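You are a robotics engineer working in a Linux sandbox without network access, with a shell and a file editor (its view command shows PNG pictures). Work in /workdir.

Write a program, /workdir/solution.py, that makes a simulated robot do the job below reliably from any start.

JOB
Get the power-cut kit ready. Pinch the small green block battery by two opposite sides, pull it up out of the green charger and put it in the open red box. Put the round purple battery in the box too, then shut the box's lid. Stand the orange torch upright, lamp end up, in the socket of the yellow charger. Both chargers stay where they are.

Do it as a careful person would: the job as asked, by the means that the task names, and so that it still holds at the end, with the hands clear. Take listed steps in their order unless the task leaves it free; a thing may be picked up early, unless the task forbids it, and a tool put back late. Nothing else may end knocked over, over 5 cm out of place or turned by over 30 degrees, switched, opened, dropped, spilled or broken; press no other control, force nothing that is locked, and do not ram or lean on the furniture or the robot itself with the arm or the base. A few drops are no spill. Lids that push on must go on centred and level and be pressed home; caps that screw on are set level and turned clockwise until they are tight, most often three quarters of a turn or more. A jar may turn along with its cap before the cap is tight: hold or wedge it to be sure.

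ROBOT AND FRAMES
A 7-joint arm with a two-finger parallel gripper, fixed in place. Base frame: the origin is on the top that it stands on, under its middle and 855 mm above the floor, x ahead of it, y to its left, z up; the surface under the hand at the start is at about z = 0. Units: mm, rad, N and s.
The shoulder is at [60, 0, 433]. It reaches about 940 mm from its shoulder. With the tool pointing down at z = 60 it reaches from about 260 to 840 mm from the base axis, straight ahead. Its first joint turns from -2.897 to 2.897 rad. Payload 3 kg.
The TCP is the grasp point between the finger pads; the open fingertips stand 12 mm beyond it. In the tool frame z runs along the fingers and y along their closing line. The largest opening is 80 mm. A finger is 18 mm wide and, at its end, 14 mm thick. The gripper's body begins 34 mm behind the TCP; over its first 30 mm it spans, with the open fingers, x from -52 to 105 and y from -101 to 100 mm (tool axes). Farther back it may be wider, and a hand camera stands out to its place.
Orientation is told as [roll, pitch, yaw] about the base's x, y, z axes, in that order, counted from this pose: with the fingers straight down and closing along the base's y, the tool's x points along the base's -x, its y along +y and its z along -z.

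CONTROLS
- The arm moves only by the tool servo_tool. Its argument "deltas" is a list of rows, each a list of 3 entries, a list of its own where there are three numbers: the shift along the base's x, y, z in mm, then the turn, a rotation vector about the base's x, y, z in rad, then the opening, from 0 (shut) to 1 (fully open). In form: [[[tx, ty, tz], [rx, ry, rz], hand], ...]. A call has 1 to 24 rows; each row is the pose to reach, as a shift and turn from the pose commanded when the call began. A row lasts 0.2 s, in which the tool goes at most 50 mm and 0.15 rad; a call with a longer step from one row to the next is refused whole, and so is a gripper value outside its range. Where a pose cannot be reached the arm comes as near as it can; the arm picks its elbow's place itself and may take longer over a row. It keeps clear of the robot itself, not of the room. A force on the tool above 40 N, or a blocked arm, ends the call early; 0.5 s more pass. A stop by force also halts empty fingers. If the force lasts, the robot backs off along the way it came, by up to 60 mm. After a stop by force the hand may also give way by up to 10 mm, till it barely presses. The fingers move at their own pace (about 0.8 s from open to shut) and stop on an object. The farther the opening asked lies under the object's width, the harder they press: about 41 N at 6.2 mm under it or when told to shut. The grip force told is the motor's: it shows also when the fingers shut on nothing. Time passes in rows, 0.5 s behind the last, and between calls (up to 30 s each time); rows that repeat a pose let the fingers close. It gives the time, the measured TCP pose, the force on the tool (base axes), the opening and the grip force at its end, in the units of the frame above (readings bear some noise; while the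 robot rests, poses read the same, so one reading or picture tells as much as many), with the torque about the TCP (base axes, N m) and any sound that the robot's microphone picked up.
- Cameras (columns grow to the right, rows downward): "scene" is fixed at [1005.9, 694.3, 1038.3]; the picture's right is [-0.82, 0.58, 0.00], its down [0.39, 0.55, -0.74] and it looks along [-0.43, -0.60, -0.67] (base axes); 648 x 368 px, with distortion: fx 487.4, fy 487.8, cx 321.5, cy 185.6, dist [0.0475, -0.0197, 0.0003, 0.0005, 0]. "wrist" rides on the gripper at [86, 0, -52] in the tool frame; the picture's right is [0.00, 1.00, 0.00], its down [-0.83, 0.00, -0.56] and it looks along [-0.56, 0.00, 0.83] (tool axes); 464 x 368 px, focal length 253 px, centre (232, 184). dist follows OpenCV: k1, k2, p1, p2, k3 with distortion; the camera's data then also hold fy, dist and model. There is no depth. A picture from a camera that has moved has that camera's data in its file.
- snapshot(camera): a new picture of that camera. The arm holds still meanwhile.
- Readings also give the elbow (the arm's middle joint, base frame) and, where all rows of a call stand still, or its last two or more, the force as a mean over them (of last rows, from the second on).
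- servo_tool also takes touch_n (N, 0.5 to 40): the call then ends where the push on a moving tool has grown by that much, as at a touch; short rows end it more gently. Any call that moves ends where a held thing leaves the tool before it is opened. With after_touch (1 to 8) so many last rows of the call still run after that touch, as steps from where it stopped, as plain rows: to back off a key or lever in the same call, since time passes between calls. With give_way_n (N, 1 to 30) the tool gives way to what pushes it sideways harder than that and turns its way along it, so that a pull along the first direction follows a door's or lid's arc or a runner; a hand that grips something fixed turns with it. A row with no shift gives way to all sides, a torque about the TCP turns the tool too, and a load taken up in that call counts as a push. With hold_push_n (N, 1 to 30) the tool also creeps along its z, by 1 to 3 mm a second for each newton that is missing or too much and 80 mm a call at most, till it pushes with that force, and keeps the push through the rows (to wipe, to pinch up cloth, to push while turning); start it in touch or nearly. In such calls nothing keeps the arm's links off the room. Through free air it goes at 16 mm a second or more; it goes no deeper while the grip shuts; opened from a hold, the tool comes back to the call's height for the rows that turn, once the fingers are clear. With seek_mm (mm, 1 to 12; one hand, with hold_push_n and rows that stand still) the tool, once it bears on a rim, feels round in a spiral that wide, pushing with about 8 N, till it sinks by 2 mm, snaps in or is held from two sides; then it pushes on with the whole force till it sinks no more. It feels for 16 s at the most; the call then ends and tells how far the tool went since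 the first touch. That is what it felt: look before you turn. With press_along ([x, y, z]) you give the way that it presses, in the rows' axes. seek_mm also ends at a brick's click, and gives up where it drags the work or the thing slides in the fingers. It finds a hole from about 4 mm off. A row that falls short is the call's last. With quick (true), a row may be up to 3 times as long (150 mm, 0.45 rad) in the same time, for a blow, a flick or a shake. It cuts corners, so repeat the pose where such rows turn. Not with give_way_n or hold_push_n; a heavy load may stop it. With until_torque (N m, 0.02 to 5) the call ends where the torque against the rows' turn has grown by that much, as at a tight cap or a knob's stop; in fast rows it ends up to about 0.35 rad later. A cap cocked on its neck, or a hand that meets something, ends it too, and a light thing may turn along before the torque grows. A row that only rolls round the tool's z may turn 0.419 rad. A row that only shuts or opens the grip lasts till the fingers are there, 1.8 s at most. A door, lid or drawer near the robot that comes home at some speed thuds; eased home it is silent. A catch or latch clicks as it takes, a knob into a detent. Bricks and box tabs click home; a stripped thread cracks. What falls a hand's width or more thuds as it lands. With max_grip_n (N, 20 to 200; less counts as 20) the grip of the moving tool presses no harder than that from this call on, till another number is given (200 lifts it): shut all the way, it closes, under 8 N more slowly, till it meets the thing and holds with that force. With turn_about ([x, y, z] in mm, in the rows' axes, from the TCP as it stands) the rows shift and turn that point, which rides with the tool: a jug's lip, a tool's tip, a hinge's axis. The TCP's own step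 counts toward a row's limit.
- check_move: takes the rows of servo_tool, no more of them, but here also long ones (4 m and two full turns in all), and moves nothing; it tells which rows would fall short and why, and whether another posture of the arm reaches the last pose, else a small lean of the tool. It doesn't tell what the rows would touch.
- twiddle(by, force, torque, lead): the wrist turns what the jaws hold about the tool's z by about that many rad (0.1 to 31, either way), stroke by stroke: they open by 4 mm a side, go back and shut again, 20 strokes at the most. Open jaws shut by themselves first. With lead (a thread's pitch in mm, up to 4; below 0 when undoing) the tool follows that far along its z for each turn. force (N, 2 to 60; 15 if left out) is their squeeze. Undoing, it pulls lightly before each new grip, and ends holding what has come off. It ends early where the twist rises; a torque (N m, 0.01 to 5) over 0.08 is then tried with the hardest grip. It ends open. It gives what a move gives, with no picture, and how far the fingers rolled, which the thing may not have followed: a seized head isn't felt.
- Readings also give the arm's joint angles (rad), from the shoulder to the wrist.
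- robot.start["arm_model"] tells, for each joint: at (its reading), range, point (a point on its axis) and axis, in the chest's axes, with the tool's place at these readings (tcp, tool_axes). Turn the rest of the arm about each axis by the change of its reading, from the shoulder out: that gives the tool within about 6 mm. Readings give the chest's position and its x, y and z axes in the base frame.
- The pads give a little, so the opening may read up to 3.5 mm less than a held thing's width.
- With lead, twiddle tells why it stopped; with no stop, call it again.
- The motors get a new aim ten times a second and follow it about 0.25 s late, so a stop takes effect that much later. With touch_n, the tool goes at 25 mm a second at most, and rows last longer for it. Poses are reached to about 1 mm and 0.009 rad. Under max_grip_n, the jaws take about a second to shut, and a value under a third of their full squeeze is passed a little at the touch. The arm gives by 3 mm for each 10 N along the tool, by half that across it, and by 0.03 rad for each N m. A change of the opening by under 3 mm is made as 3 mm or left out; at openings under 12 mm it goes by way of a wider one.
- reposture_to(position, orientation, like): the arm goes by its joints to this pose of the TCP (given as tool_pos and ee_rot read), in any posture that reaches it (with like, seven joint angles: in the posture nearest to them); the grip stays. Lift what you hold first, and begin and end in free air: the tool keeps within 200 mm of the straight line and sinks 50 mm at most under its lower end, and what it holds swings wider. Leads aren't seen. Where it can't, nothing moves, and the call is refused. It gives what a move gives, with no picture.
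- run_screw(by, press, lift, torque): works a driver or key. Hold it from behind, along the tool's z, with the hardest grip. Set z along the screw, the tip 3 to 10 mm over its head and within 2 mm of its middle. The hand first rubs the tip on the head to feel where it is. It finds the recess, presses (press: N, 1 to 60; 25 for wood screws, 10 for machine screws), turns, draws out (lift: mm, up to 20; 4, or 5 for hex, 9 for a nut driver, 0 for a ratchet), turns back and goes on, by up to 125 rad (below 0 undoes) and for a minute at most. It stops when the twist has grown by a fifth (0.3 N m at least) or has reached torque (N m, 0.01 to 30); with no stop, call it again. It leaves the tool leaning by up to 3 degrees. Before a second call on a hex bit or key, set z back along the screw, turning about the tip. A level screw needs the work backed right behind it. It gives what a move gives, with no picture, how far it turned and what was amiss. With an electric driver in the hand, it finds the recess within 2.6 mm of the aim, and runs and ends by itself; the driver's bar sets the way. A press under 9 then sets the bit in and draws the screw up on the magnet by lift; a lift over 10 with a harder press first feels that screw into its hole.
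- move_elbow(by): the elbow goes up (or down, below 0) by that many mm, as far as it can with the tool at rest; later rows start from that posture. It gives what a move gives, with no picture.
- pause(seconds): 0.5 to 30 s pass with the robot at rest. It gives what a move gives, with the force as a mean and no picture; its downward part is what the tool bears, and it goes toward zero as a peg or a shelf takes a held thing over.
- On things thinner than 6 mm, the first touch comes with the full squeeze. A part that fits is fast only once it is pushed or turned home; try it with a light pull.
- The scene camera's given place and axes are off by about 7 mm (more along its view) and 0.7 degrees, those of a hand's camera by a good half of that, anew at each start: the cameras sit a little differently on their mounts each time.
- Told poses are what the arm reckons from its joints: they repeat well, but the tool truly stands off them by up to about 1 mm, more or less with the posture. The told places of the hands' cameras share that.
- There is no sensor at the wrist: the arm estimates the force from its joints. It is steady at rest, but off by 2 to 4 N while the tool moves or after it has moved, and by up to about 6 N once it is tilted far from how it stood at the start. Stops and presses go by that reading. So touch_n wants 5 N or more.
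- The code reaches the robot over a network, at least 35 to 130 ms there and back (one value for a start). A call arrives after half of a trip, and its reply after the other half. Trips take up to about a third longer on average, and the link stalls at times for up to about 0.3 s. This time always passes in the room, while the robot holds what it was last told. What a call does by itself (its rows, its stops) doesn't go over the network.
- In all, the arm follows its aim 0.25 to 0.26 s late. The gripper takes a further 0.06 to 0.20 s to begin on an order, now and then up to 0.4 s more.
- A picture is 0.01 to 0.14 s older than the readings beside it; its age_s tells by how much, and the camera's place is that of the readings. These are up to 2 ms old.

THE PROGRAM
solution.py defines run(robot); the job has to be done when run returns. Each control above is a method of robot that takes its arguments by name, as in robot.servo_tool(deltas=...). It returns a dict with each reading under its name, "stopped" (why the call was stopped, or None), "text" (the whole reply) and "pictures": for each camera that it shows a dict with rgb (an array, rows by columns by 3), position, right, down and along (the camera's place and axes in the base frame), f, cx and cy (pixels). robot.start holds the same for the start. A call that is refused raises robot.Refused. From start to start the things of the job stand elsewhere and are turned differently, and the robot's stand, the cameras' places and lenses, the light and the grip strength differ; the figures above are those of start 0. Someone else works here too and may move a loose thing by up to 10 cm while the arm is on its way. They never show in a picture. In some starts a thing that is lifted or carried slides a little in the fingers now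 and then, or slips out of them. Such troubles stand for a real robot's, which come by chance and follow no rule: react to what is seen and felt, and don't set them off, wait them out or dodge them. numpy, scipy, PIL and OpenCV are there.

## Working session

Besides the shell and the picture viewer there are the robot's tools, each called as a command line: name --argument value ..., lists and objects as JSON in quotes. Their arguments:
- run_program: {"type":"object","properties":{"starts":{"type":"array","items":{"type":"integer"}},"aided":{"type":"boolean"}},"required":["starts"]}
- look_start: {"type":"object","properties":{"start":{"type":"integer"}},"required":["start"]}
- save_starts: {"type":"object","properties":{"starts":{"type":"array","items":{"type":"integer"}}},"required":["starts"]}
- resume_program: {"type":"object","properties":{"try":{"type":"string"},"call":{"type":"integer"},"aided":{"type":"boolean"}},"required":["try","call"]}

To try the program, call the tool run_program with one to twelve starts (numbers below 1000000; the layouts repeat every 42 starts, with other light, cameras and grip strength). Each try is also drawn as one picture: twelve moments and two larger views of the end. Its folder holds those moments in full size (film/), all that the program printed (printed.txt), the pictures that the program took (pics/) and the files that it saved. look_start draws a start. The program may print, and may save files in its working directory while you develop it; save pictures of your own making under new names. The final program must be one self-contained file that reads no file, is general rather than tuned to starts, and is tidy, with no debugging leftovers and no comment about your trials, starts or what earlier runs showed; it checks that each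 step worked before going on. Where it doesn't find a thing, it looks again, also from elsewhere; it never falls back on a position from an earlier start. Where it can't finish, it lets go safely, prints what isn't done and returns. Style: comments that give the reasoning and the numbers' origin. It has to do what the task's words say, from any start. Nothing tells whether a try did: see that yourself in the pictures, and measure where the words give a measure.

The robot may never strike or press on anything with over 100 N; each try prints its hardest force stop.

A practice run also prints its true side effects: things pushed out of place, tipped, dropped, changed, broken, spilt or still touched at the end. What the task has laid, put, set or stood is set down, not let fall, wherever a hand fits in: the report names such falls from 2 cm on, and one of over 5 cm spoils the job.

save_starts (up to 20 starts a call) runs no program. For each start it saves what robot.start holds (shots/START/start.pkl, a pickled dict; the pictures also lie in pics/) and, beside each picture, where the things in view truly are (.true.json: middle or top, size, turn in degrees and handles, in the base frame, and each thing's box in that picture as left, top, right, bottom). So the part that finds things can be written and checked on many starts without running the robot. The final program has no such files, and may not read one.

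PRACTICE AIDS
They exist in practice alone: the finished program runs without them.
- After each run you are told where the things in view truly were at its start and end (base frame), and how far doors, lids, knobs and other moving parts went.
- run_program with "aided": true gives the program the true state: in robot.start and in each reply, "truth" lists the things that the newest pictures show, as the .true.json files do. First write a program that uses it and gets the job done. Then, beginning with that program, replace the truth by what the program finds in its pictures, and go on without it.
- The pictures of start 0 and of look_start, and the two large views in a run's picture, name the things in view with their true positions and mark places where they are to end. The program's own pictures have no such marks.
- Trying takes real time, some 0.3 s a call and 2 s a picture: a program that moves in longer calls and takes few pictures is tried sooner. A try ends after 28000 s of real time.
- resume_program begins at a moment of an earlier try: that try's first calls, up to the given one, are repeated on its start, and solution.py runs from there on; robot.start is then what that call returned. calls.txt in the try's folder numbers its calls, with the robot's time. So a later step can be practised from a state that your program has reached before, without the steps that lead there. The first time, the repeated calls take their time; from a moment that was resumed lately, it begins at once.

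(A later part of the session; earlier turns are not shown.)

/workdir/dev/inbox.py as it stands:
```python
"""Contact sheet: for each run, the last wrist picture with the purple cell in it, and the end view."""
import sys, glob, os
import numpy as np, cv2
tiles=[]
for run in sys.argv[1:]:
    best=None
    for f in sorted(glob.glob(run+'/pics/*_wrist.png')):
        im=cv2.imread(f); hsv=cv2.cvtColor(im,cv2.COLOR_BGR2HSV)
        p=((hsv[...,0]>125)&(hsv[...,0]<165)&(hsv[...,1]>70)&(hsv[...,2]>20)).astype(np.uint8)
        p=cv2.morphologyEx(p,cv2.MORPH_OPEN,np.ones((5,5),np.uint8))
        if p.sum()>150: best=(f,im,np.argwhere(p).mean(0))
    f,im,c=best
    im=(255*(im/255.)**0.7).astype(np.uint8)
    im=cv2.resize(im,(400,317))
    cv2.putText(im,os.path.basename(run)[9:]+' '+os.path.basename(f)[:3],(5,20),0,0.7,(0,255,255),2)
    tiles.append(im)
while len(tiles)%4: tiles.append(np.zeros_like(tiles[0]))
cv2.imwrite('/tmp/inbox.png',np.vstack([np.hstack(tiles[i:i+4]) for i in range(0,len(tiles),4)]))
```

View /tmp/a.png

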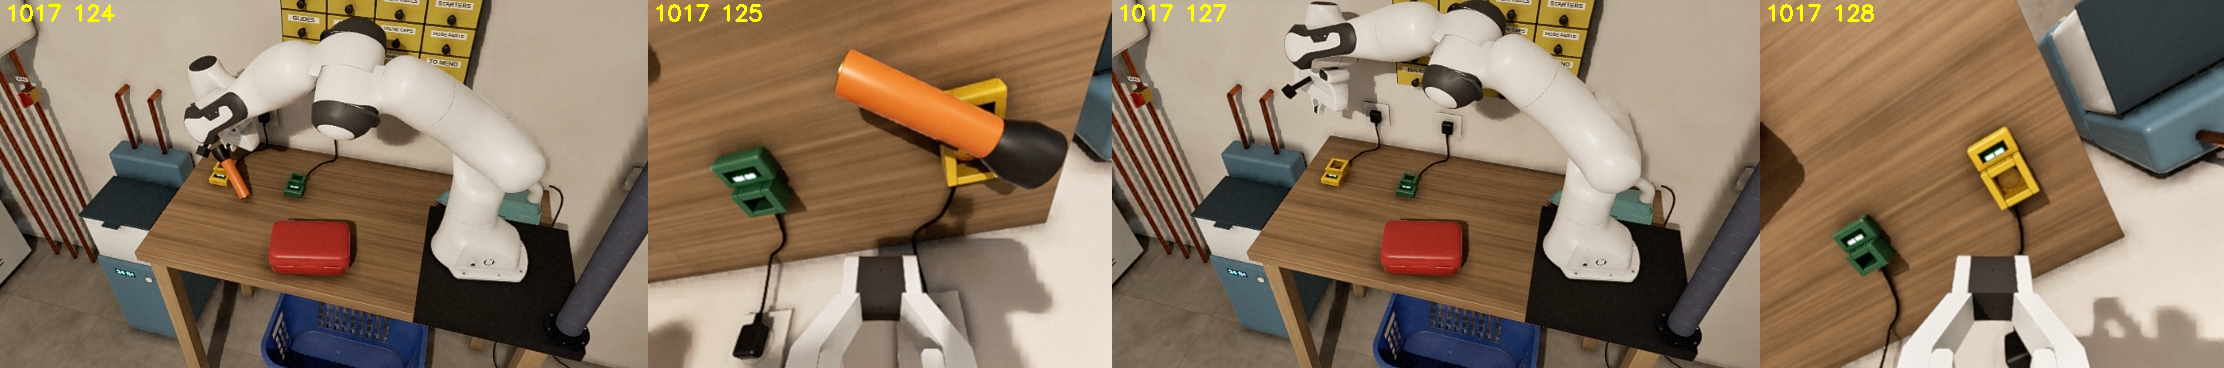

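```bash
cd /workdir; ls src; sed -n 272,305p src/p5*.py; grep -n "^class \|^def \|    def " src/p3*.py src/p2*.py
```

```text
p0_head.py
p1_shapes.py
p2_vision.py
p3_arm.py
p4_world.py
p5_job.py
            arm.go(shifted(arm.pose, rise * UP), 14)
            raise Setback(f"the {name} has slid in the fingers")

    def hold_over(self, spots, costs, height, yaws, touching=("table",)):
        """Takes the load over the best of the spots, to that height even if it sinks on the way.
        Looks how it sits in the fingers by then, and returns the pose at which it would rest.
        The costs have a row for each spot, with one entry or with one for each yaw."""
        arm, load = self.arm, self.arm.load
        # A battery settles by itself if it is set down askew by up to 0.25 rad.
        level = load.resting_pose(spots[0], 0)[4]
        leans = {0.0, 0.0 if load.name == "torch" else float(np.clip(0.25 - level, -0.25, 0.25))}
        options = list(itertools.product(spots, yaws, leans))
        costs = np.reshape(costs, (len(spots), -1)) + np.zeros(len(yaws))
        rests = [load.resting_pose(*option) for option in options]
        _, chosen = self.travel(self.planner(
            [[shifted(rest, (height + load.sag()) * UP), rest, shifted(rest, RETREAT)]
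             for rest in rests],
            np.repeat(costs, len(leans)) + [5 * abs(lean) for _, _, lean in options],
            load.letting_go, touching=touching))
        self.observe()
        rest = load.resting_pose(*options[chosen])
        rest[5] = arm.pose[5] + wrap(rest[5] - arm.pose[5])
        return rest

    def lower(self, rest, slack):
        """Lowers the load toward the pose `rest` until it bears on something. Tells whether that
        is within `slack` above that pose. An early touch is felt for again, as it may be noise."""
        arm = self.arm
        arm.go(np.concatenate([rest[:2], arm.pose[2:3], rest[3:]]))
        while True:
            before = arm.pose[2]
            if not arm.feel(shifted(rest, -10 * UP)) or arm.pose[2] < rest[2] + 2:
                return True
            if before - arm.pose[2] < 2:
src/p3_arm.py:16:def beads(link, first, last, count):
src/p3_arm.py:41:def tool_axes(poses):
src/p3_arm.py:45:def pose_at(position, roll, pitch, yaw):
src/p3_arm.py:51:def shifted(pose, shift):
src/p3_arm.py:55:def effort(change):
src/p3_arm.py:61:def link_frames(joints):
src/p3_arm.py:74:def ball_centres(balls, joints):
src/p3_arm.py:80:def reach(joints, poses, rounds=2):
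src/p3_arm.py:97:def trace(joints, paths, step):
src/p3_arm.py:109:def swivels(joints, poses):
src/p3_arm.py:121:def gaps(solid, centres, radii):
src/p3_arm.py:125:    def corner(a, b):
src/p3_arm.py:132:class Setback(Exception):
src/p3_arm.py:136:    def __init__(self, what, attempts=1):
src/p3_arm.py:141:class NoWay(Setback):
src/p3_arm.py:144:    def __init__(self, planners):
src/p3_arm.py:148:    def strain_among(self, solids):
src/p3_arm.py:153:class Load:
src/p3_arm.py:157:    def __init__(self, name, thing, pose, grip):
src/p3_arm.py:167:    def sag(self):
src/p3_arm.py:171:    def thing(self, pose):
src/p3_arm.py:176:    def left_at(self, pose, floor):
src/p3_arm.py:184:    def foot(self, pose):
src/p3_arm.py:191:    def resting_pose(self, spot, yaw, lean=0.0):
src/p3_arm.py:197:    def balls(self):
src/p3_arm.py:203:    def measure(self, view, pose):
src/p3_arm.py:211:        def hold(values):
src/p3_arm.py:217:        def misfit(values):  # the last value takes up a blur or shade that widens the outline
src/p3_arm.py:237:class Arm:
src/p3_arm.py:240:    def __init__(self, robot):
src/p3_arm.py:246:    def read(self, reply):
src/p3_arm.py:253:    def outline(self, whole):
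src/p3_arm.py:261:    def call(self, control, **arguments):
src/p3_arm.py:279:    def send(self, poses, **guards):
src/p3_arm.py:285:    def reposture(self, posture, pose):
src/p3_arm.py:291:    def go(self, target, stride=None, **guards):
src/p3_arm.py:303:    def feel(self, target, force=7.0):
src/p3_arm.py:308:    def set_fingers(self, opening):
src/p3_arm.py:315:class Planner:
src/p3_arm.py:322:    def __init__(self, arm, solids, ways, costs, opening, target=None, touching=(), daring=0.0):
src/p3_arm.py:332:    def room(self, postures, working, solids):
src/p3_arm.py:354:    def strain(self, postures, kept, working, solids=None):
src/p3_arm.py:357:        def squeeze(share):
src/p3_arm.py:373:    def way_strain(self, postures, kept, solids=None):
src/p3_arm.py:378:    def routes(self, start, goal, spread):
src/p3_arm.py:402:    def route(self, start, joints, way, posture, spread):
src/p3_arm.py:438:    def rate(self, start, joints, ways, costs):
src/p3_arm.py:448:    def choose(self, start, joints, ways, costs, spreads):
src/p3_arm.py:467:    def plan(self):
src/p2_vision.py:4:def colour_masks(rgb):
src/p2_vision.py:34:class View:
src/p2_vision.py:38:    def __init__(self, picture, mount, doubt):
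src/p2_vision.py:53:    def hide(self, parts):
src/p2_vision.py:58:    def frame(self):
src/p2_vision.py:62:    def project(self, points):
src/p2_vision.py:67:    def on_level(self, pixel, z):
src/p2_vision.py:73:    def shows(self, pixels, border=3):
src/p2_vision.py:76:    def blobs(self, colour, without=()):
src/p2_vision.py:86:    def outline(self, blob, most=160):
src/p2_vision.py:105:    def hull(self, points):
src/p2_vision.py:119:    def distance(self, pixels, parts):
src/p2_vision.py:129:    def paint(self, parts):
src/p2_vision.py:136:    def hiding(self, parts, covers):
src/p2_vision.py:142:    def misfit(self, edge, parts, covers):
src/p2_vision.py:147:    def silhouette(self, thing):
src/p2_vision.py:151:    def span(self, length, thing):
src/p2_vision.py:156:    def belies(self, thing):
src/p2_vision.py:171:    def lamps(self, name, charger):
src/p2_vision.py:194:def settle(misfit, guess, spread, scales=(8, 5, 3, 2, 1.4, 1, 0.8, 0.8)):
src/p2_vision.py:210:def filled_in(mask):
src/p2_vision.py:217:def grown(mask, pixels):
src/p2_vision.py:221:def overlap(blob, silhouette):
src/p2_vision.py:227:def judge(view, blob, edge, thing):
src/p2_vision.py:247:def fit(view, blob, guess, floor_at):
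src/p2_vision.py:249:    def misfit(values):
src/p2_vision.py:265:def guesses(view, blob, stance, possible):
src/p2_vision.py:289:def find(view, stances, known, possible, floor_at, without=()):
```

```bash
cd /workdir; python dev/inbox.py runs/024_start10*; cat dev/ev.py | head -40; cat dev/hooks.py
```

```text
"""carry events: for each hold, the calls with time, pose, width and true offset of the thing below the TCP"""
from vb import *
TN={'torch':'orange torch','cell':'torch battery','block':'charged spare battery'}
for run in sys.argv[1:]:
    L=logs(run);hold=None;line=''
    for n,e in enumerate(L[1:],1):
        r=e[1]
        if e[0]=='servo': w=r['gripper_width'];p=np.array(r['tool_pos']);clock=r['clock']
        if e[0]=='servo':
            h=e[2].get('deltas',[[0,0,None]])[-1][2]
            if hold is None and h==0 and w>10: hold=(r['clock'],p,w);line=f'{run[4:]} [{n}] w{w:.0f}:';continue
            if hold and (h or w<hold[2]/2):
                ev='OUT' if not h else 'rel'
                line+=f' {ev}@{r["clock"]-hold[0]:.1f}s d{np.linalg.norm(p-hold[1]):.0f} z{p[2]-hold[1][2]:.0f}'
                if 'OUT' in line or '!' in line: print(line)
                hold=None
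        elif hold and 'wrist' in r['pictures']:
            name='torch' if 50<hold[2]<54 else 'cell' if hold[2]>29 else 'block'
            t=[t for t in r.get('truth',[]) if t['name']==TN[name]]
            if t:
                off=p[2]-t[0]['centre'][2];o0={'torch':hold[1][2]-86,'block':hold[1][2]-(37.5 if hold[1][2]>45 else 24.5),'cell':hold[1][2]-16}[name]
                line+=f' ({clock-hold[0]:.1f}s d{np.linalg.norm(p-hold[1]):.0f} sunk{off-o0:.0f}{"!" if off-o0>6 else ""} tilt{t[0].get("tilt")})'


# ======================= dev hooks (never in the final file) =======================
import pickle, time, traceback, builtins
_F = []
def print(*a, **k):
    t = ' '.join(map(str, a)); _F.append(t)
    if not t.startswith('  '): builtins.print(t)
_LOG = []
_TRUTH = {}
_T0 = time.process_time()
def _truth(reply):
    for t in reply.get('truth', []) or []:
        r = np.radians
        n = t['name']
        new = None
        if n == 'charged spare battery': new = ('block', (*t['centre'], r(t['yaw']) + PI, t.get('tilt')))
        if n == 'battery charger':
            c = np.array(t['centre'], float); y = r(t['yaw']) + PI
            c = c - 17 * heading(y + PI / 2); new = ('green', (*c, y, 0))
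        if n == 'torch charger cradle': new = ('yellow', (*t['top'], r(t['yaw']) + PI, 0))
        if n == 'orange torch': new = ('torch', (*t['centre'], 0, t.get('tilt')))
        if n == 'torch battery': new = ('cell', (*t['centre'], r(t['yaw']) + PI / 2, t.get('tilt')))
        if n == 'lunch box': new = ('box', (*t['centre'], r(t['yaw']), t.get('tilt')))
        if new:
            old = _TRUTH.get(new[0])
            if old and np.hypot(old[0] - new[1][0], old[1] - new[1][1]) > 3:
                print(f'      TRUE {new[0]} now {np.round(new[1][:3])} tilt {new[1][4]} (was {np.round(old[:3])})')
            _TRUTH[new[0]] = new[1]
class _Spy:
    def __init__(s, r):
        s.r = r; s.start = r.start; s.Refused = r.Refused; s.n = 0; _truth(r.start); _LOG.append(('start', r.start))
    def reposture_to(s, **k): return s.servo_tool(f='reposture_to', **k)
    def servo_tool(s, f='servo_tool', **k):
        rep = getattr(s.r, f)(**k); s.n += 1; _LOG.append(('servo', {a: b for a, b in rep.items() if a != 'text'}, k))
        extra = {a: b for a, b in rep.items() if ('lean' in a or a == 'heard' or 'press of' in a)}
        print(f"   [{s.n}]{'S' * (f[0] == 'r')} t{rep['clock']:.0f} {np.round(rep['tool_pos']).astype(int)} {np.round(rep['ee_rot'],2)} q{np.round(rep['joint angles'],1)} w{rep['gripper_width']} F{np.round(rep['wrist_force'])}", (rep['stopped'] or '')[-45:], extra or '')
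        return rep
    def snapshot(s, **k):
        rep = s.r.snapshot(**k); s.n += 1; _LOG.append(('snap', rep, k)); _truth(rep); return rep
    def __getattr__(s, a):
        return getattr(s.r, a)
def _err(name, t):
    if name not in _TRUTH: return f'{name}({t.x:.0f},{t.y:.0f},{np.degrees(t.yaw):.0f}) d{t.doubt:.0f} {t.stance.name}'
    T = _TRUTH[name]; c = t.origin + (86 * t.axes[:, 2] if name == 'torch' else 0)
    return f'{name}({c[0]-T[0]:.1f},{c[1]-T[1]:.1f},{np.degrees(wrap(t.yaw-T[3])):.0f}) d{t.doubt:.0f}' + ('' if t.stance is STANCES[name][0] else ' ' + t.stance.name)
_upd = World.update
def _update(s, view, held=None):
    seen = _upd(s, view, held)
    cam = 'wrist' if view.mount is s.mounts['wrist'] else 'scene'
    back = int(cam == 'scene' and len(_LOG) > 1); entry = _LOG[-1 - back]
    if entry[0] == 'snap': entry[1]['cal'] = (view.mount.copy(), view.doubt, dict(_TRUTH)); entry[1]['open'] = np.packbits(view.open)
    print(f'   [{s.robot.n - back}] {cam}:', '; '.join(_err(n, t) for n, t in seen.items()))
    return seen
World.update = _update
_ti = World.take_in
def _take_in(s, scene, view, held):
    near = _ti(s, scene, view, held)
    if not s.surveyed:
        print('        cal', np.round(view.mount[:3], 1), np.round(np.degrees(view.mount[3:]), 2), [(x[1][0], x[3] is not None) for x in s.sightings if x[0] is view], '; '.join(_err(n, t) for n, t in s.things.items()))
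    return near
World.take_in = _take_in
_ml = Load.measure
def _measure(load, view, pose):
    _ml(load, view, pose); r = load.sunk; t = load.thing(pose)
    if load.name != 'torch': return
    _LOG[-1][1]['load'] = (load.name, load.taken, load.stance is TORCH_UP, pose.copy(), view.mount.copy())
    c = t.origin + 86 * t.axes[:, 2] * (load.name == 'torch')
    print(f'        load sunk {r:.1f} axis', np.round(t.axes[:, 2], 3), 'centre', np.round(c, 1), 'true', _TRUTH.get(load.name))
    return r
Load.measure = _measure
_bel = View.belies
def _belies(v, t):
    r = _bel(v, t)
    if r: print('        BELIES', t.shape.colour, np.round(t.place))
    return r
View.belies = _belies
_run = run
def run(robot):
    try:
        _run(_Spy(robot))
    except Exception:
        print(traceback.format_exc())
    print('cpu', round(time.process_time() - _T0))
    open('trace.txt', 'w').write('\n'.join(_F))
    pickle.dump(_LOG, open('log.pkl', 'wb'))
```

View /tmp/inbox.png

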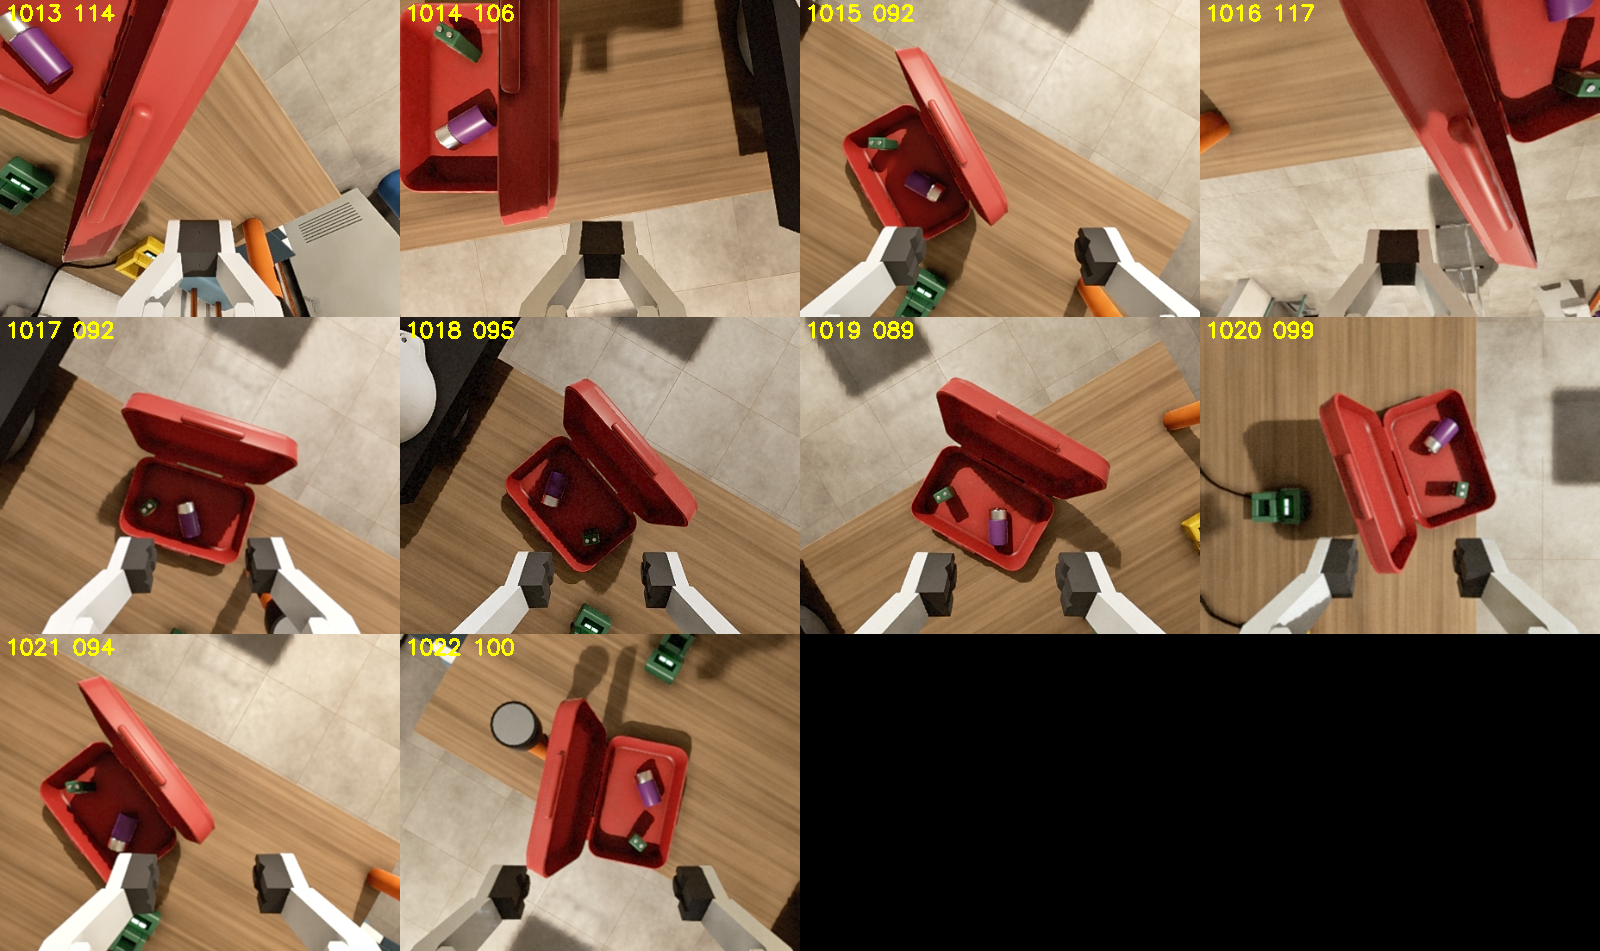

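```bash
cd /workdir; sed -n 150,500p src/p3_arm.py
```

```text
        return min(planner.way_strain(*planner.traced, solids).min() for planner in self.planners)


class Load:
    """A thing in the hand: the grip it was taken with and, in the tool's frame, its axes, its
    origin and the direction `up` that is to be vertical when it is set down."""

    def __init__(self, name, thing, pose, grip):
        self.name, self.stance, self.shape, self.grip = name, thing.stance, thing.shape, grip
        axes = tool_axes(pose)
        self.axes, self.origin = axes.T @ thing.axes, (thing.origin - pose[:3]) @ axes
        self.origin[1] = 0  # the fingers centre it
        self.up, self.taken = UP @ axes, (self.axes, self.origin)
        self.taken_lying = thing.stance is TORCH_DOWN
        self.letting_go = grip.opening if name == "torch" else grip.width + 10
        self.sunk = 0.0  # in the fingers, as far as it has been seen

    def sag(self):
        """How much lower it may come to hang unseen."""
        return max(self.grip.play - self.sunk, 0)

    def thing(self, pose):
        axes = tool_axes(pose)
        return Thing(Stance("held", self.shape, 0, axes @ self.axes, pose[:3] + axes @ self.origin),
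                     0, 0, 0)

    def left_at(self, pose, floor):
        """The thing as it rests on that level if it is let go at this pose."""
        thing = self.thing(pose)
        across = thing.axes @ self.stance.axes[0]
        yaw = np.arctan2(across[1], across[0]) if self.stance.turns else 0.0
        place = thing.origin - placed(self.stance.shift, 0, 0, yaw)
        return Thing(self.stance, *place[:2], yaw, floor, 4)

    def foot(self, pose):
        """The point under the load's middle, at the level of its lowest point."""
        thing = self.thing(pose)
        points = np.vstack(thing.parts() + thing.covers())
        middle = thing.origin if self.stance is TORCH_UP else points.mean(0)
        return np.append(middle[:2], points[:, 2].min())

    def resting_pose(self, spot, yaw, lean=0.0):
        """The tool's pose at which the load rests on a spot, level or with that much more pitch."""
        x, y, z = self.up * [-1, 1, -1]
        pose = np.array([0, 0, 0, np.arctan2(y, z), np.arctan2(-x, np.hypot(y, z)) + lean, yaw])
        return pose_at(spot - self.foot(pose), *pose[3:])

    def balls(self):
        """Balls round it in the tool's frame, the last where its foot would be if it sank."""
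        balls = [(*(self.origin + z * self.axes[:, 2]), radius) for z, radius in self.shape.balls]
        lowest = min(balls, key=lambda ball: self.up @ ball[:3])
        return balls + [(*(lowest[:3] - max(self.sag() - 6, 0) * self.up), lowest[3])]

    def measure(self, view, pose):
        """Fits where the torch hangs in the fingers. The batteries, dark in the hand's shade, show
        too little for that, and so does a torch that points away from the camera."""
        down = -UP @ tool_axes(pose)
        if self.stance is not TORCH_UP or down @ self.up > -0.9:
            return
        shifts = np.array([down, np.cross([0, 1, 0], down), [0, 1, 0]])

        def hold(values):
            swing = turn(1, values[3]) @ turn(0, values[4])
            self.axes = swing @ self.taken[0]
            self.origin = swing @ self.taken[1] + values[:3] @ shifts
            return self.thing(pose)

        def misfit(values):  # the last value takes up a blur or shade that widens the outline
            thing = hold(values)
            return 0.3 * (view.misfit(edge, thing.parts(), thing.covers()) - values[5])

        # First roughly: where it covers most of its own colour and least of any other.
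        votes = 2 * view.masks[self.shape.colour].astype(int) - 1
        guesses = [np.array([sunk, 0, 0, swing, 0, 0]) for sunk in range(0, 39, 3)
                   for swing in np.arange(-4, 5) * 0.1]
        best = max(guesses, key=lambda values: votes[view.silhouette(hold(values)) > 0].sum()
                   - 10 * values[0] - 300 * abs(values[3]))
        silhouette = view.silhouette(hold(best))
        blobs = [blob for blob in view.blobs(self.shape.colour)
                 if overlap(blob, silhouette)[1] > 0.5]
        if blobs:
            edge = view.outline(blobs[0])
            best = settle(misfit, best, [5, 1, 0.7, 0.1, 0.015, 0.7], (3, 2, 1, 0.6, 0.4, 0.3, 0.3))
        hold(best)
        self.sunk, self.up = best[0], self.axes[:, 2]


class Arm:
    """The robot's state as last read, and the moves that change it."""

    def __init__(self, robot):
        self.robot, self.pose, self.load, self.dropped = robot, np.zeros(6), None, None
        self.read(robot.start)
        self.opening = FULL_OPENING
        self.refused = []  # postures that the robot would not go to

    def read(self, reply):
        angles = self.pose[3:] + wrap(np.array(reply["ee_rot"]) - self.pose[3:])
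        self.pose = np.append(reply["tool_pos"], angles)
        self.joints = np.array(reply["joint angles"], float)
        self.width, self.force = reply["gripper_width"], np.array(reply["wrist_force"], float)
        self.reply = reply

    def outline(self, whole):
        """Convex parts that enclose the two fingers, or the whole arm."""
        if whole:
            return [centre + radius * GLOBE for centre, radius
                    in zip(ball_centres(ARM_BALLS, self.joints), ARM_BALLS[:, 4])]
        finger = np.array([(x, y + self.width / 2, z) for x in (-9, 9) for y, z in FINGER_SIDE])
        return [finger * [1, side, 1] @ tool_axes(self.pose).T + self.pose[:3] for side in (-1, 1)]

    def call(self, control, **arguments):
        """Makes a move. Tells whether it ended at a touch that was asked for."""
        try:
            self.read(control(**arguments))
        except self.robot.Refused as refusal:
            if "like" in arguments:
                self.refused.append(np.array(arguments["like"]))
            raise Setback(f"a move was refused: {refusal}") from None
        stop = self.reply["stopped"] or ""
        if self.load and ("left the tool" in stop or self.width < self.load.grip.width / 2):
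            self.dropped, self.load = self.load, None
            raise Setback(f"the {self.dropped.name} has slipped out of the fingers")
        # A catch that snaps through may take the force past the robot's own limit at one stroke.
        touched = "touch_n" in arguments and "the force on the tool" in stop
        if stop and not touched:
            raise Setback(stop)
        return touched

    def send(self, poses, **guards):
        turns = Rotation.from_matrix(tool_axes(poses) @ tool_axes(self.pose).T).as_rotvec()
        rows = [[(pose[:3] - self.pose[:3]).tolist(), by.tolist(), self.opening / FULL_OPENING]
                for pose, by in zip(poses, turns)]
        return self.call(self.robot.servo_tool, deltas=rows, **guards)

    def reposture(self, posture, pose):
        """Straight in the joints to a posture, in which the tool has that pose."""
        self.call(self.robot.reposture_to, position=pose[:3].tolist(),
                  orientation=wrap(pose[3:]).tolist(), like=posture.tolist())
        self.pose[3:] = pose[3:] + wrap(self.pose[3:] - pose[3:])

    def go(self, target, stride=None, **guards):
        """Straight to a pose by `stride` mm a row, easing in and out; slower with a load, so that
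        it falls nearly straight if it slips. Tells whether it ended at a touch."""
        stride = stride or (18 if self.load else 36)
        for left in range(int(effort(target - self.pose) / stride / 21) + 1, 0, -1):
            change = (target - self.pose) / left
            count = min(int(effort(change) / stride) + 3, 24)
            speeds = np.minimum(np.minimum(np.arange(count), np.arange(count)[::-1]) + 1, 3)
            if self.send(self.pose + np.outer(np.cumsum(speeds) / speeds.sum(), change), **guards):
                return True
        return False

    def feel(self, target, force=7.0):
        """Slowly toward a pose until something is touched. The force reading wanders by up to 4 N,
        so 7 N is about the least that tells a touch."""
        return self.go(target, 4, touch_n=force)

    def set_fingers(self, opening):
        self.opening = float(np.clip(opening, 0, FULL_OPENING))
        if self.opening:
            self.load = None
        self.send(np.array([self.pose] * 2))


class Planner:
    """Chooses among ways to do something, and finds a free route to where that way begins.

    A way is a short path of poses that is laid out to fit the hand to its `target`. On it the
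    fingers and the load may touch the solids named in `touching`, and the hand may use up `daring`
    of the margin round the low, light things that come to no harm if it brushes them."""

    def __init__(self, arm, solids, ways, costs, opening, target=None, touching=(), daring=0.0):
        self.arm, self.solids, self.ways, self.costs = arm, solids, np.array(ways), np.array(costs)
        self.opening, self.target, self.touching, self.daring = opening, target, touching, daring
        loose = [(7, x, side * (opening / 2 + y), z, radius)
                 for side in (-1, 1) for x, y, z, radius in FINGER_BALLS]
        if arm.load and arm.load.name != target:
            loose += [(7, *ball) for ball in arm.load.balls()]
        self.balls = np.vstack([ARM_BALLS, loose])
        self.random, self.traced = np.random.default_rng(0), None

    def room(self, postures, working, solids):
        """For each named obstacle nearby, its least gap to the arm in each posture."""
        centres = ball_centres(self.balls, postures)
        present = ball_centres(self.balls, self.arm.joints)
        low, high = centres.min((0, 1)), centres.max((0, 1))
        sweep = self.balls[:, 4] + np.linalg.norm(high - low, axis=1) / 2
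        least = {}
        for solid in solids:
            near = gaps(solid, (low + high) / 2, sweep) < COMFORT
            if working and solid.name in self.touching:
                near[len(ARM_BALLS):] = False
            if working and solid.name == self.target:
                near &= self.balls[:, 0] < 7
            if near.any():
                gap = gaps(solid, centres[..., near, :], self.balls[near, 4])
                if solid.name in ("box", "lid", "green", "yellow", "block", "cell"):
                    gap += self.daring * (self.balls[near, 0] == 7)
                if not working:  # what is already too close only must not come closer still
                    gap += np.maximum(2 - gaps(solid, present[near], self.balls[near, 4]), 0)
                least[solid.name] = np.minimum(least.get(solid.name, np.inf), gap.min(-1))
        return least

    def strain(self, postures, kept, working, solids=None):
        """For each row of postures a cost for tight places and for joints near their limits, which
        is infinite where the arm cannot go."""
        def squeeze(share):
            tight = np.maximum(1 - share, 0) ** 2
            return np.where(share.min(1) >= 0, tight.max(1) + tight.mean(1), np.inf)

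        leeway = np.minimum(postures - np.minimum(JOINTS_LOW, self.arm.joints - 0.02),
                            np.maximum(JOINTS_HIGH, self.arm.joints + 0.02) - postures).min(-1)
        for refused in self.arm.refused:
            berth = min(0.15, 0.8 * np.abs(self.arm.joints - refused).max())
            kept = kept & (np.abs(postures - refused).max(-1) > berth).all(1)
        costs = np.where(kept, squeeze(leeway / 0.3), np.inf)
        able = np.isfinite(costs)
        if able.any():
            for name, gap in self.room(postures[able], working, solids or self.solids).items():
                costs[able] += squeeze(gap / COMFORT) * (0.5 if name in ("table", "box") else 2)
        return costs

    def way_strain(self, postures, kept, solids=None):
        """The same for ways, which have to begin clear of everything."""
        clear = np.isfinite(self.strain(postures[:, :1], kept, False, solids))
        return self.strain(postures, clear, True, solids)

    def routes(self, start, goal, spread):
        """Paths of three legs to a goal: straight, level until just short of it, up and over, and
        by random detours."""
        routes = [[start, start, goal, goal], [start, goal, goal, goal]]
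        back = np.append((start - goal)[:2], 0)
        back /= np.linalg.norm(back) + 1
        for short in (60, 75, 90, 110):
            level = (short + 25) * back + (start[2] - goal[2]) * UP
            routes.append([start, shifted(goal, level), shifted(goal, short * back), goal])
        for lift in (0, 25, 50, 90, 140, 200):
            level = max(start[2], goal[2]) + lift
            first, last = (shifted(pose, (level - pose[2]) * UP) for pose in (start, goal))
            routes += [[start, first, last, goal], [start, first, goal, goal],
                       [start, start, last, goal], [start, last, goal, goal]]
        while len(routes) < 80:
            vias = []
            for share, twist in np.sort(self.random.uniform(-0.4, 1.4, (2, 2)).clip(0, 1), 0):
                via = start + (goal - start) * np.repeat([share, twist], 3)
                offset = spread * self.random.normal(size=3)
                via[:3] += offset[0], offset[1], abs(offset[2]) * self.random.choice([-0.4, 0.3, 1])
                vias.append(via)
            routes.append([start, *vias, goal])
        return np.array(routes)

    def route(self, start, joints, way, posture, spread):
        """The best free route to a way, as poses (6 numbers) to go to and postures (7) to swivel
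        to, and the posture at its end; or None. If a posture is wanted there, the rest of the route
        is traced backward from it, and the elbow swivels after the first leg to join the two."""
        routes = self.routes(start, way[0], spread)
        head, kept = trace(joints, routes[:, :2], 24)
        if posture is None:
            tail, rest_kept = trace(head[:, -1], routes[:, 1:], 24)
            bridge = head[:, :0]
        else:
            tail, rest_kept = trace(posture, routes[:, :0:-1], 24)
            tail = tail[:, ::-1]
            bridge, joined = reach(np.linspace(head[:, -1], tail[:, 0], 9, axis=1)[:, 1:],
                                   routes[:, 1:2], 4)
            kept &= joined.all(1) & (np.abs(np.diff(bridge, axis=1)).max((1, 2)) < 0.4)
        cost = self.strain(np.concatenate([head, bridge, tail], 1), kept & rest_kept, False)
        cost += self.strain(*trace(tail[:, -1], np.tile(way, (len(routes), 1, 1)), 12), True)
        legs = effort(np.diff(routes, axis=1))
        cost += (legs + 40 * (legs > 0)).sum(1) / 500
        if self.arm.load:
            # A load goes by a short and low route, in case it slips: the torch stays on its foot
            # after a fall of 40 mm, but hardly after one of 60.
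            heights = (np.linspace(routes[:, :-1, 2], routes[:, 1:, 2], 5)
                       + self.arm.load.foot(start)[2] - start[2])
            cost += (legs * (30 + np.maximum(heights - 40, 0).mean(0))).sum(1) / 3000
        best = cost.argmin()
        if np.isinf(cost[best]):
            return None
        # A swivel goes straight in the joints, so the tool stays in place only over short steps.
        steps, last = [routes[best, 1]] if legs[best, 0] else [], head[best, -1]
        for k, posture in enumerate(bridge[best]):
            if k == 7 or np.abs(bridge[best, k + 1] - last).max() > 0.5:
                steps.append(posture)
                last = posture
        return steps + list(routes[best, 2:][legs[best, 1:] > 0]), tail[best, -1]

    def rate(self, start, joints, ways, costs):
        """For each way the nine postures that it may begin in, and its cost with each of them."""
        straight = np.stack([np.tile(start, (len(ways), 1)), ways[:, 0]], 1)
        postures = swivels(trace(joints, straight, 40)[0][:, -1], ways[:, 0])
        paths = np.concatenate([ways[:, :1], ways], 1).repeat(9, 0)
        traced = trace(postures.reshape(-1, 7), paths, 15)
        self.traced = self.traced or traced
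        return postures, (self.way_strain(*traced).reshape(-1, 9) + ([0] + 2 * [0.3, 0.4, 0.5, 0.6])
                          + (costs + effort(ways[:, 0] - start) / 1000)[:, None])

    def choose(self, start, joints, ways, costs, spreads):
        """The best way that the arm can get to from a pose and follow, as its cost, its index, the
        route there and the posture at the route's end; or None."""
        postures, costs = self.rate(start, joints, ways, costs)
        ways = np.concatenate([ways[:, :1], ways], 1)
        # Where one way has no route, those with the hand turned alike seldom have one.
        order, ranks = [], costs.min(1)
        while len(order) < 6 and np.isfinite(ranks.min()):
            order.append(ranks.argmin())
            ranks[np.abs(ways[:, 0, 3:] - ways[order[-1], 0, 3:]).max(1) < 0.3] += 2
            ranks[order[-1]] = np.inf
        for spread, k in itertools.product(spreads, order):
            for swivel in np.argsort(costs[k])[:2]:
                found = np.isfinite(costs[k, swivel]) and self.route(
                    start, joints, ways[k], postures[k, swivel] if swivel else None, spread)
                if found:
                    return costs[k, swivel], k, *found
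        return None

    def plan(self):
        """The best way's cost, its index and the route there, or None. If there is a free way but
        no direct route, the arm goes by way of a roomy place higher up."""
        arm = self.arm
        direct = self.choose(arm.pose, arm.joints, self.ways, self.costs, (60, 130))
        if direct:
            return direct[:3]
        for _ in range(4 if np.isfinite(self.way_strain(*self.traced).min()) else 0):
            hubs = shifted(arm.pose, [0, 0, 110]) + self.random.normal(size=(40, 1, 6)) * [
                90, 90, 50, 0, 0.2, 0.8]
            first = self.choose(arm.pose, arm.joints, hubs, np.zeros(len(hubs)), (60,))
            second = first and self.choose(hubs[first[1], 0], first[3],
                                           self.ways, self.costs, (90,))
            if second:
                return second[0] + 2, second[1], first[2] + second[2]
        return None
```

```bash
cd /workdir; grep -n "Grip(" -A6 src/p1_shapes.py | head -90; cd dev; python ev.py $(cd ../runs; ls -d 01[5-9]_* 02[01]_*) 2>&1 | cut -c1-260 | grep "w5" | head -70
```

```text
176:                  grips=[Grip(26, 49, 8.5, ACROSS, alongs=(0, -4, 4), play=20),
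177:                         Grip(17, 49, 13, ALONG, cost=0.3, play=20)])
178-# It is held by the upper 21 mm of its head, which are straight. With the hand about upright, the
179-# hand's camera sees the whole torch and the socket under it.
180-TORCH_UP = Stance("standing", TORCH, 0, grips=[
181:    Grip(52, 172, 26, ALL_ROUND, (-0.15, 0.1, -0.35, -0.55, 0.35, -0.7, -0.85, 0.7), [0],
182-         depth=20, play=32)])
183-# Lying, the torch rests on its foot and its head's rim, 10 mm wider and 151 mm farther along. With
184-# the first grip it is swung upright; the others serve to lay it down where the arm can do that.
185-TORCH_TILT = PI / 2 - 10 / 151
186:RIGHTING = Grip(52, 52, 86, [0], (0.85, 0.6, 0.35, 0.1), [72], twists=(0, -1.3, 1.3, -2.6, 2.6),
187-                play=26)
188-TORCH_DOWN = Stance("lying", TORCH, 16, turn(1, TORCH_TILT), (-86, 0, 16), [
189:    RIGHTING, Grip(34, 38, 86, [PI], [0], (10, 40, 65), (0, -0.25, 0.25), flip=True, cost=20),
190:    Grip(34, 36, 86, [PI], (0.3, 0.6, 0.85), [65], flip=True, cost=24),
191:    Grip(52, 52, 86, [0], (0.25, 0.55, 0.85), [72], flip=True, cost=24)])
192-GREEN_EMPTY = Stance("empty", charger_shape("green", 24.2, 19.2), 8)
193-GREEN_LOADED = Stance("loaded", charger_shape("green", 24.2, 19.2, [
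194-    BLOCK.parts[0] + (24.5 + SOCKET_FLOOR) * UP]), 8)
195-BOX_DOWN = Stance("down", box_shape(0), 16)
196-STANCES = {
197-    "green": [GREEN_LOADED],
--
204:                     [Grip(26, 17, 24.5, ALONG), Grip(49, 17, 13, ACROSS, cost=1)]),
205-              Stance("on edge", BLOCK, 6, LAID, (0, 0, 13),
206:                     [Grip(17, 26, 24.5, ALONG), Grip(49, 26, 8.5, ACROSS, cost=1)])],
207-    "cell": [Stance("lying", CELL, 12, LAID, (0, 0, 16),
208:                    [Grip(32, 32, 29.5, ALONG, alongs=(0, -14, 14)),
209:                     Grip(59, 32, 16, ACROSS, cost=3)]),
210-             *[Stance("standing", CELL, 0, axes, (0, 0, 29.5),
211:                      [Grip(32, 59, 16, ALL_ROUND[::2], alongs=[0])])
212-               for axes in (np.eye(3), turn(0, PI))]],
213-    "torch": [TORCH_UP, TORCH_DOWN],
214-}
```

```bash
cd /workdir; cp solution.py solution_v8_final.py; ls runs/*/log.pkl 2>/dev/null | wc -l; ls runs/*/trace.txt | wc -l; for f in runs/01[5-9]_*/trace.txt runs/02[01]_*/trace.txt; do if grep -q "torch has slipped" $f; then echo "== $f"; grep -n -B2 -A6 "torch has slipped" $f | grep -E "^\S+\s+\[[0-9]+\]S? t|slipped|TRUE torch" | sed -E 's/ q\[[^]]*\]//' | cut -c1-150; fi; done | head -120
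```

```text
70
75
== runs/015_start18/trace.txt
117-   [105] t177 [ 799 -110  223] [-0.   -0.15  1.67] w1.7 F[1. 2. 0.] l; the commanded pose is now the measured one 
118:the torch in its charger: the torch has slipped out of the fingers
119-      TRUE torch now [803. -70.  86.] tilt 1 (was [808.  23. 116.])
121-      TRUE torch now [801. -73.  86.] tilt 1 (was [803. -70.  86.])
123-   [108] t179 [ 792 -204  161] [0.   0.25 1.57] w0.0 F[ 1. -2.  1.]  
147-   [131] t205 [ 799 -126  209] [ 0.   -0.15  1.37] w0.0 F[-1.  1. -0.] l; the commanded pose is now the measured one 
148:the torch in its charger: the torch has slipped out of the fingers
149-      TRUE torch now [802. -84.  86.] tilt 0 (was [802. -72. 116.])
152-   [134] t207 [ 791 -205  160] [0.   0.25 1.57] w0.0 F[-0.  1.  0.]  
== runs/015_start21/trace.txt
130-   [116] t174 [764 -76 219] [-0.   -0.15  0.92] w0.0 F[-1.  0. -1.] l; the commanded pose is now the measured one 
131:the torch in its charger: the torch has slipped out of the fingers
132-      TRUE torch now [ 878. -163.   24.] tilt 86 (was [737.  69. 116.])
134-      TRUE torch now [ 898. -154.   20.] tilt 94 (was [ 878. -163.   24.])
136-   [119] t178 [ 790 -156  155] [0.   0.6  1.57] w0.0 F[-0. -1.  0.]  {'heard': 'thud, thud'}
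137-      TRUE torch now [ 762. -135. -833.] tilt 87 (was [ 898. -154.   20.])
== runs/016_start10/trace.txt
185-   [167] t270 [ 568 -161  128] [-0.   -0.2  -1.54] w51.5 F[-2. -1. -4.]  
186-   [168] t272 [670 -90 195] [-0.01 -0.73 -1.56] w1.8 F[-1. -1. -1.] l; the commanded pose is now the measured one {'heard': 'thud'}
187:the torch in its charger: the torch has slipped out of the fingers
188-      TRUE torch now [659. -95.  22.] tilt 87 (was [611. -84.  51.])
191-   [171] t276 [ 743 -193  161] [ 0.    0.25 -1.57] w0.0 F[-2. -0.  1.]  
314-   [277] t415 [660 -73  19] [0.   0.   1.62] w33.8 F[-1. -1.  0.]  
315-   [278] t417 [660 -73  50] [0.   0.   1.62] w0.0 F[-1. -0.  4.] l; the commanded pose is now the measured one 
316:the torch in its charger: the torch has slipped out of the fingers
317-      TRUE torch now [661. -92.  22.] tilt 87 (was [655. -93.  22.])
320-   [281] t421 [ 740 -154  153] [-0.    0.6   1.57] w0.0 F[ 0. -1. -2.]  
== runs/016_start21/trace.txt
320-   [280]S t406 [ 641 -140  127] [-0.   -0.2  -1.72] w51.3 F[-1. -0. -2.]  
321-   [281] t409 [745 -66 194] [ 0.   -0.72 -1.66] w0.0 F[ 1. -1. -2.] l; the commanded pose is now the measured one {'heard': 'thud'}
322:the torch in its charger: the torch has slipped out of the fingers
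323-      TRUE torch now [758. -62.  22.] tilt 87 (was [677. -97.  51.])
326-   [284] t413 [ 791 -191  161] [ 0.    0.25 -1.57] w0.0 F[-1.  0. -2.]  
347-   [302] t437 [701  39 207] [ 0.   -1.2  -1.57] w51.3 F[ 0. -2. -4.]  
348-   [303] t439 [701  39 188] [ 0.   -1.2  -1.57] w24.6 F[ 0. -2. -0.] l; the commanded pose is now the measured one 
349:the torch in its charger: the torch has slipped out of the fingers
350-      TRUE torch now [702.  42.  86.] tilt 1 (was [701.  37. 133.])
352-      TRUE torch now [701.  45.  86.] tilt 1 (was [702.  42.  86.])
354-   [306] t442 [622 105 189] [ 0.   -1.2  -1.57] w0.0 F[ 0. -3. -1.]  
355-   [307] t444 [800  31 292] [ 0.   -0.6  -1.56] w0.0 F[-0. -2. -1.]  
504-   [438] t637 [621  64 214] [ 0.05  1.46 -1.06] w0.0 F[-4.  2. -4.] l; the commanded pose is now the measured one 
505:the torch in its charger: the torch has slipped out of the fingers
506-      TRUE torch now [ 422.  550. -792.] tilt 65 (was [699.  43. 116.])
508-      TRUE torch now [ 404.  594. -771.] tilt 58 (was [ 422.  550. -792.])
510-   [441] t640 [713 -32 308] [-0.    0.9  -1.57] w0.0 F[-2.  2. -2.]  {'heard': 'thud'}
== runs/016_start35/trace.txt
185-   [166] t257 [ 65 738  19] [ 0.    0.   -2.09] w33.6 F[ 0. -2.  2.]  
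186-   [167] t260 [ 65 739  52] [ 0.    0.   -2.09] w0.0 F[-2. -8. 13.] l; the commanded pose is now the measured one 
187:the torch in its charger: the torch has slipped out of the fingers
190-   [170] t263 [178 753 152] [-0.   0.6 -2.1] w0.0 F[-1. -1.  1.]  
514-   [443] t574 [-19 679  52] [-0.01  0.   -2.06] w0.0 F[ 0. -3.  0.] l; the commanded pose is now the measured one 
515:the torch in its charger: the torch has slipped out of the fingers
518-   [446] t578 [177 754 154] [-0.    0.59 -2.09] w0.0 F[-2. -1.  0.]  
521-   [449] t580 [177 754 154] [-0.    0.59 -2.09] w48.0 F[-2. -1.  0.]  
== runs/017_start33/trace.txt
47-   [36] t54 [729  58 201] [0.   0.11 2.03] w3.5 F[-2. -1.  0.] l; the commanded pose is now the measured one 
48:the block battery in the box: the torch has slipped out of the fingers
49-      TRUE torch now [716.  14.  86.] tilt 0 (was [ 635. -181.  120.])
52-   [39] t56 [729  58 200] [0.   0.11 2.03] w34.9 F[-3. -1.  2.]  
53-   [40] t61 [ 573 -151  200] [-0.    0.5   0.01] w34.9 F[1. 1. 1.]  
54-   [41]S t62 [ 573 -151  201] [0.   0.5  0.01] w34.9 F[-2. -1.  1.]  
== runs/018_start0/trace.txt
137-   [121] t190 [720  27 189] [-0.   -0.15  0.62] w0.0 F[1. 0. 4.] l; the commanded pose is now the measured one 
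138:the torch in its charger: the torch has slipped out of the fingers
139-      TRUE torch now [721.  26.  86.] tilt 19 (was [702.  80. 120.])
143-   [124] t193 [720   2 270] [0.   0.59 1.04] w0.0 F[ 1.  1. -1.]  
144-      TRUE torch now [755. -25.  22.] tilt 87 (was [721.  26.  86.])
== runs/018_start21/trace.txt
116-   [105] t168 [ 769 -107  186] [-0.   -0.14  0.26] w37.8 F[-0. -0. -0.] l; the commanded pose is now the measured one 
117:the torch in its charger: the torch has slipped out of the fingers
118-      TRUE torch now [ 771. -105.   87.] tilt 7 (was [736.  70. 121.])
120-      TRUE torch now [ 772. -116.   87.] tilt 16 (was [ 771. -105.   87.])
122-   [108] t171 [ 768 -210  215] [0.   0.25 0.53] w0.0 F[-1.  0. -2.]  
123-      TRUE torch now [ 617. -170.   22.] tilt 87 (was [ 772. -116.   87.])
== runs/019_start455/trace.txt
155-   [140] t225 [ 67 665 187] [-0.   -0.15  2.37] w25.1 F[-0.  0.  0.] l; the commanded pose is now the measured one 
156:the torch in its charger: the torch has slipped out of the fingers
157-      TRUE torch now [ 64. 670.  87.] tilt 10 (was [  7. 614. 120.])
161-   [143] t229 [ 93 639 272] [0.   0.59 2.62] w0.0 F[ 0. -2. -1.]  
162-      TRUE torch now [131. 673.  22.] tilt 87 (was [ 66. 672.  87.])
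238-   [209] t323 [-15 705  51] [ 0.   -0.01  2.45] w0.0 F[ 1. -1. -2.] l; the commanded pose is now the measured one 
239:the torch in its charger: the torch has slipped out of the fingers
240-      TRUE torch now [-16. 704.  22.] tilt 87 (was [ -9. 702.  56.])
243-   [212] t327 [ 33 654 271] [-0.    0.25  2.1 ] w0.0 F[ 2. -1. -1.]  
286-   [250] t377 [ -8 697  51] [ 0.  -0.   2.4] w0.0 F[ 0.  0. -1.] l; the commanded pose is now the measured one 
287:the torch in its charger: the torch has slipped out of the fingers
288-      TRUE torch now [ -2. 694.  22.] tilt 87 (was [ -7. 697.  56.])
291-   [253] t380 [ 39 645 270] [-0.    0.25  2.09] w0.0 F[-2.  0.  0.]  
410-   [356] t530 [ 18 703  20] [0.   0.   0.27] w33.2 F[-1. -1.  0.]  
411-   [357] t532 [ 18 703  53] [ 0.   -0.    0.28] w3.7 F[ 1.  0. -1.] l; the commanded pose is now the measured one 
412:the torch in its charger: the torch has slipped out of the fingers
415-   [360] t535 [159 734 150] [-0.    0.25 -0.52] w0.0 F[ 1.  1. -0.]  
418-   [363] t538 [159 734 150] [-0.    0.25 -0.53] w51.8 F[-0.  0.  1.]  
== runs/020_start455/trace.txt
106-   [90] t152 [  6 614 152] [ 0.    0.09 -0.26] w51.5 F[-1.  0.  0.]  
107-   [91] t154 [  5 613 187] [ 0.    0.09 -0.26] w41.5 F[ 1.  0. -1.] l; the commanded pose is now the measured one 
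108:the round battery in the box: the torch has slipped out of the fingers
112-   [94] t156 [  5 613 187] [ 0.    0.09 -0.26] w80.0 F[ 0.  0. -2.]  
113-   [95] t158 [ -4 659 279] [ 0.   -0.02  0.36] w80.0 F[-0. -1. -1.]  
114-   [96] t160 [ 92 688 216] [-0.   -0.04  0.45] w80.0 F[ 0.  1. -1.]  
130-   [109] t177 [-80 614 202] [ 0.01 -0.14  1.57] w0.0 F[ 1. -1. -2.] l; the commanded pose is now the measured one 
131:the round battery in the box: the torch has slipped out of the fingers
134-   [112] t179 [-80 614 202] [ 0.01 -0.14  1.57] w50.2 F[ 1. -1. -2.]  
135-   [113] t181 [-25 744 213] [ 0.01 -0.14  1.57] w50.2 F[-1. -1.  0.]  
136-   [114]S t182 [-26 745 213] [ 0.01 -0.14  1.57] w50.2 F[ 0. -1. -0.]  
137-   [115] t185 [  4 764  92] [-0.   -0.3   2.22] w50.2 F[ 0.  1. -0.]  
208-   [183] t292 [-45 635 186] [ 0.   -0.15 -3.06] w23.6 F[-0. -1. -0.] l; the commanded pose is now the measured one 
209:the torch in its charger: the torch has slipped out of the fingers
210-      TRUE torch now [-58. 623.  86.] tilt 1 (was [-82. 613. 120.])
211-      TRUE torch now [-60. 620.  86.] tilt 1 (was [-58. 623.  86.])
214-   [186] t295 [158 768 154] [ 0.    0.6  -2.62] w0.0 F[ 1. -1.  1.]  
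== runs/021_start483/trace.txt
163-   [143] t237 [687 -56  27] [ 0.    0.6  -1.04] w51.8 F[0. 2. 0.]  
164-   [144] t239 [689 -57  67] [-0.    0.6  -1.04] w0.0 F[ 0.  1. 10.] l; the commanded pose is now the measured one 
165:the torch in its charger: the torch has slipped out of the fingers
166-      TRUE torch now [652.  12.  26.] tilt 90 (was [649.   9.  22.])
169-   [147] t242 [ 788 -189  154] [-0.01  0.26 -1.57] w0.0 F[-1.  1. -1.]  
170-      TRUE torch now [658.   3.  22.] tilt 87 (was [652.  12.  26.])
== runs/021_start497/trace.txt
```

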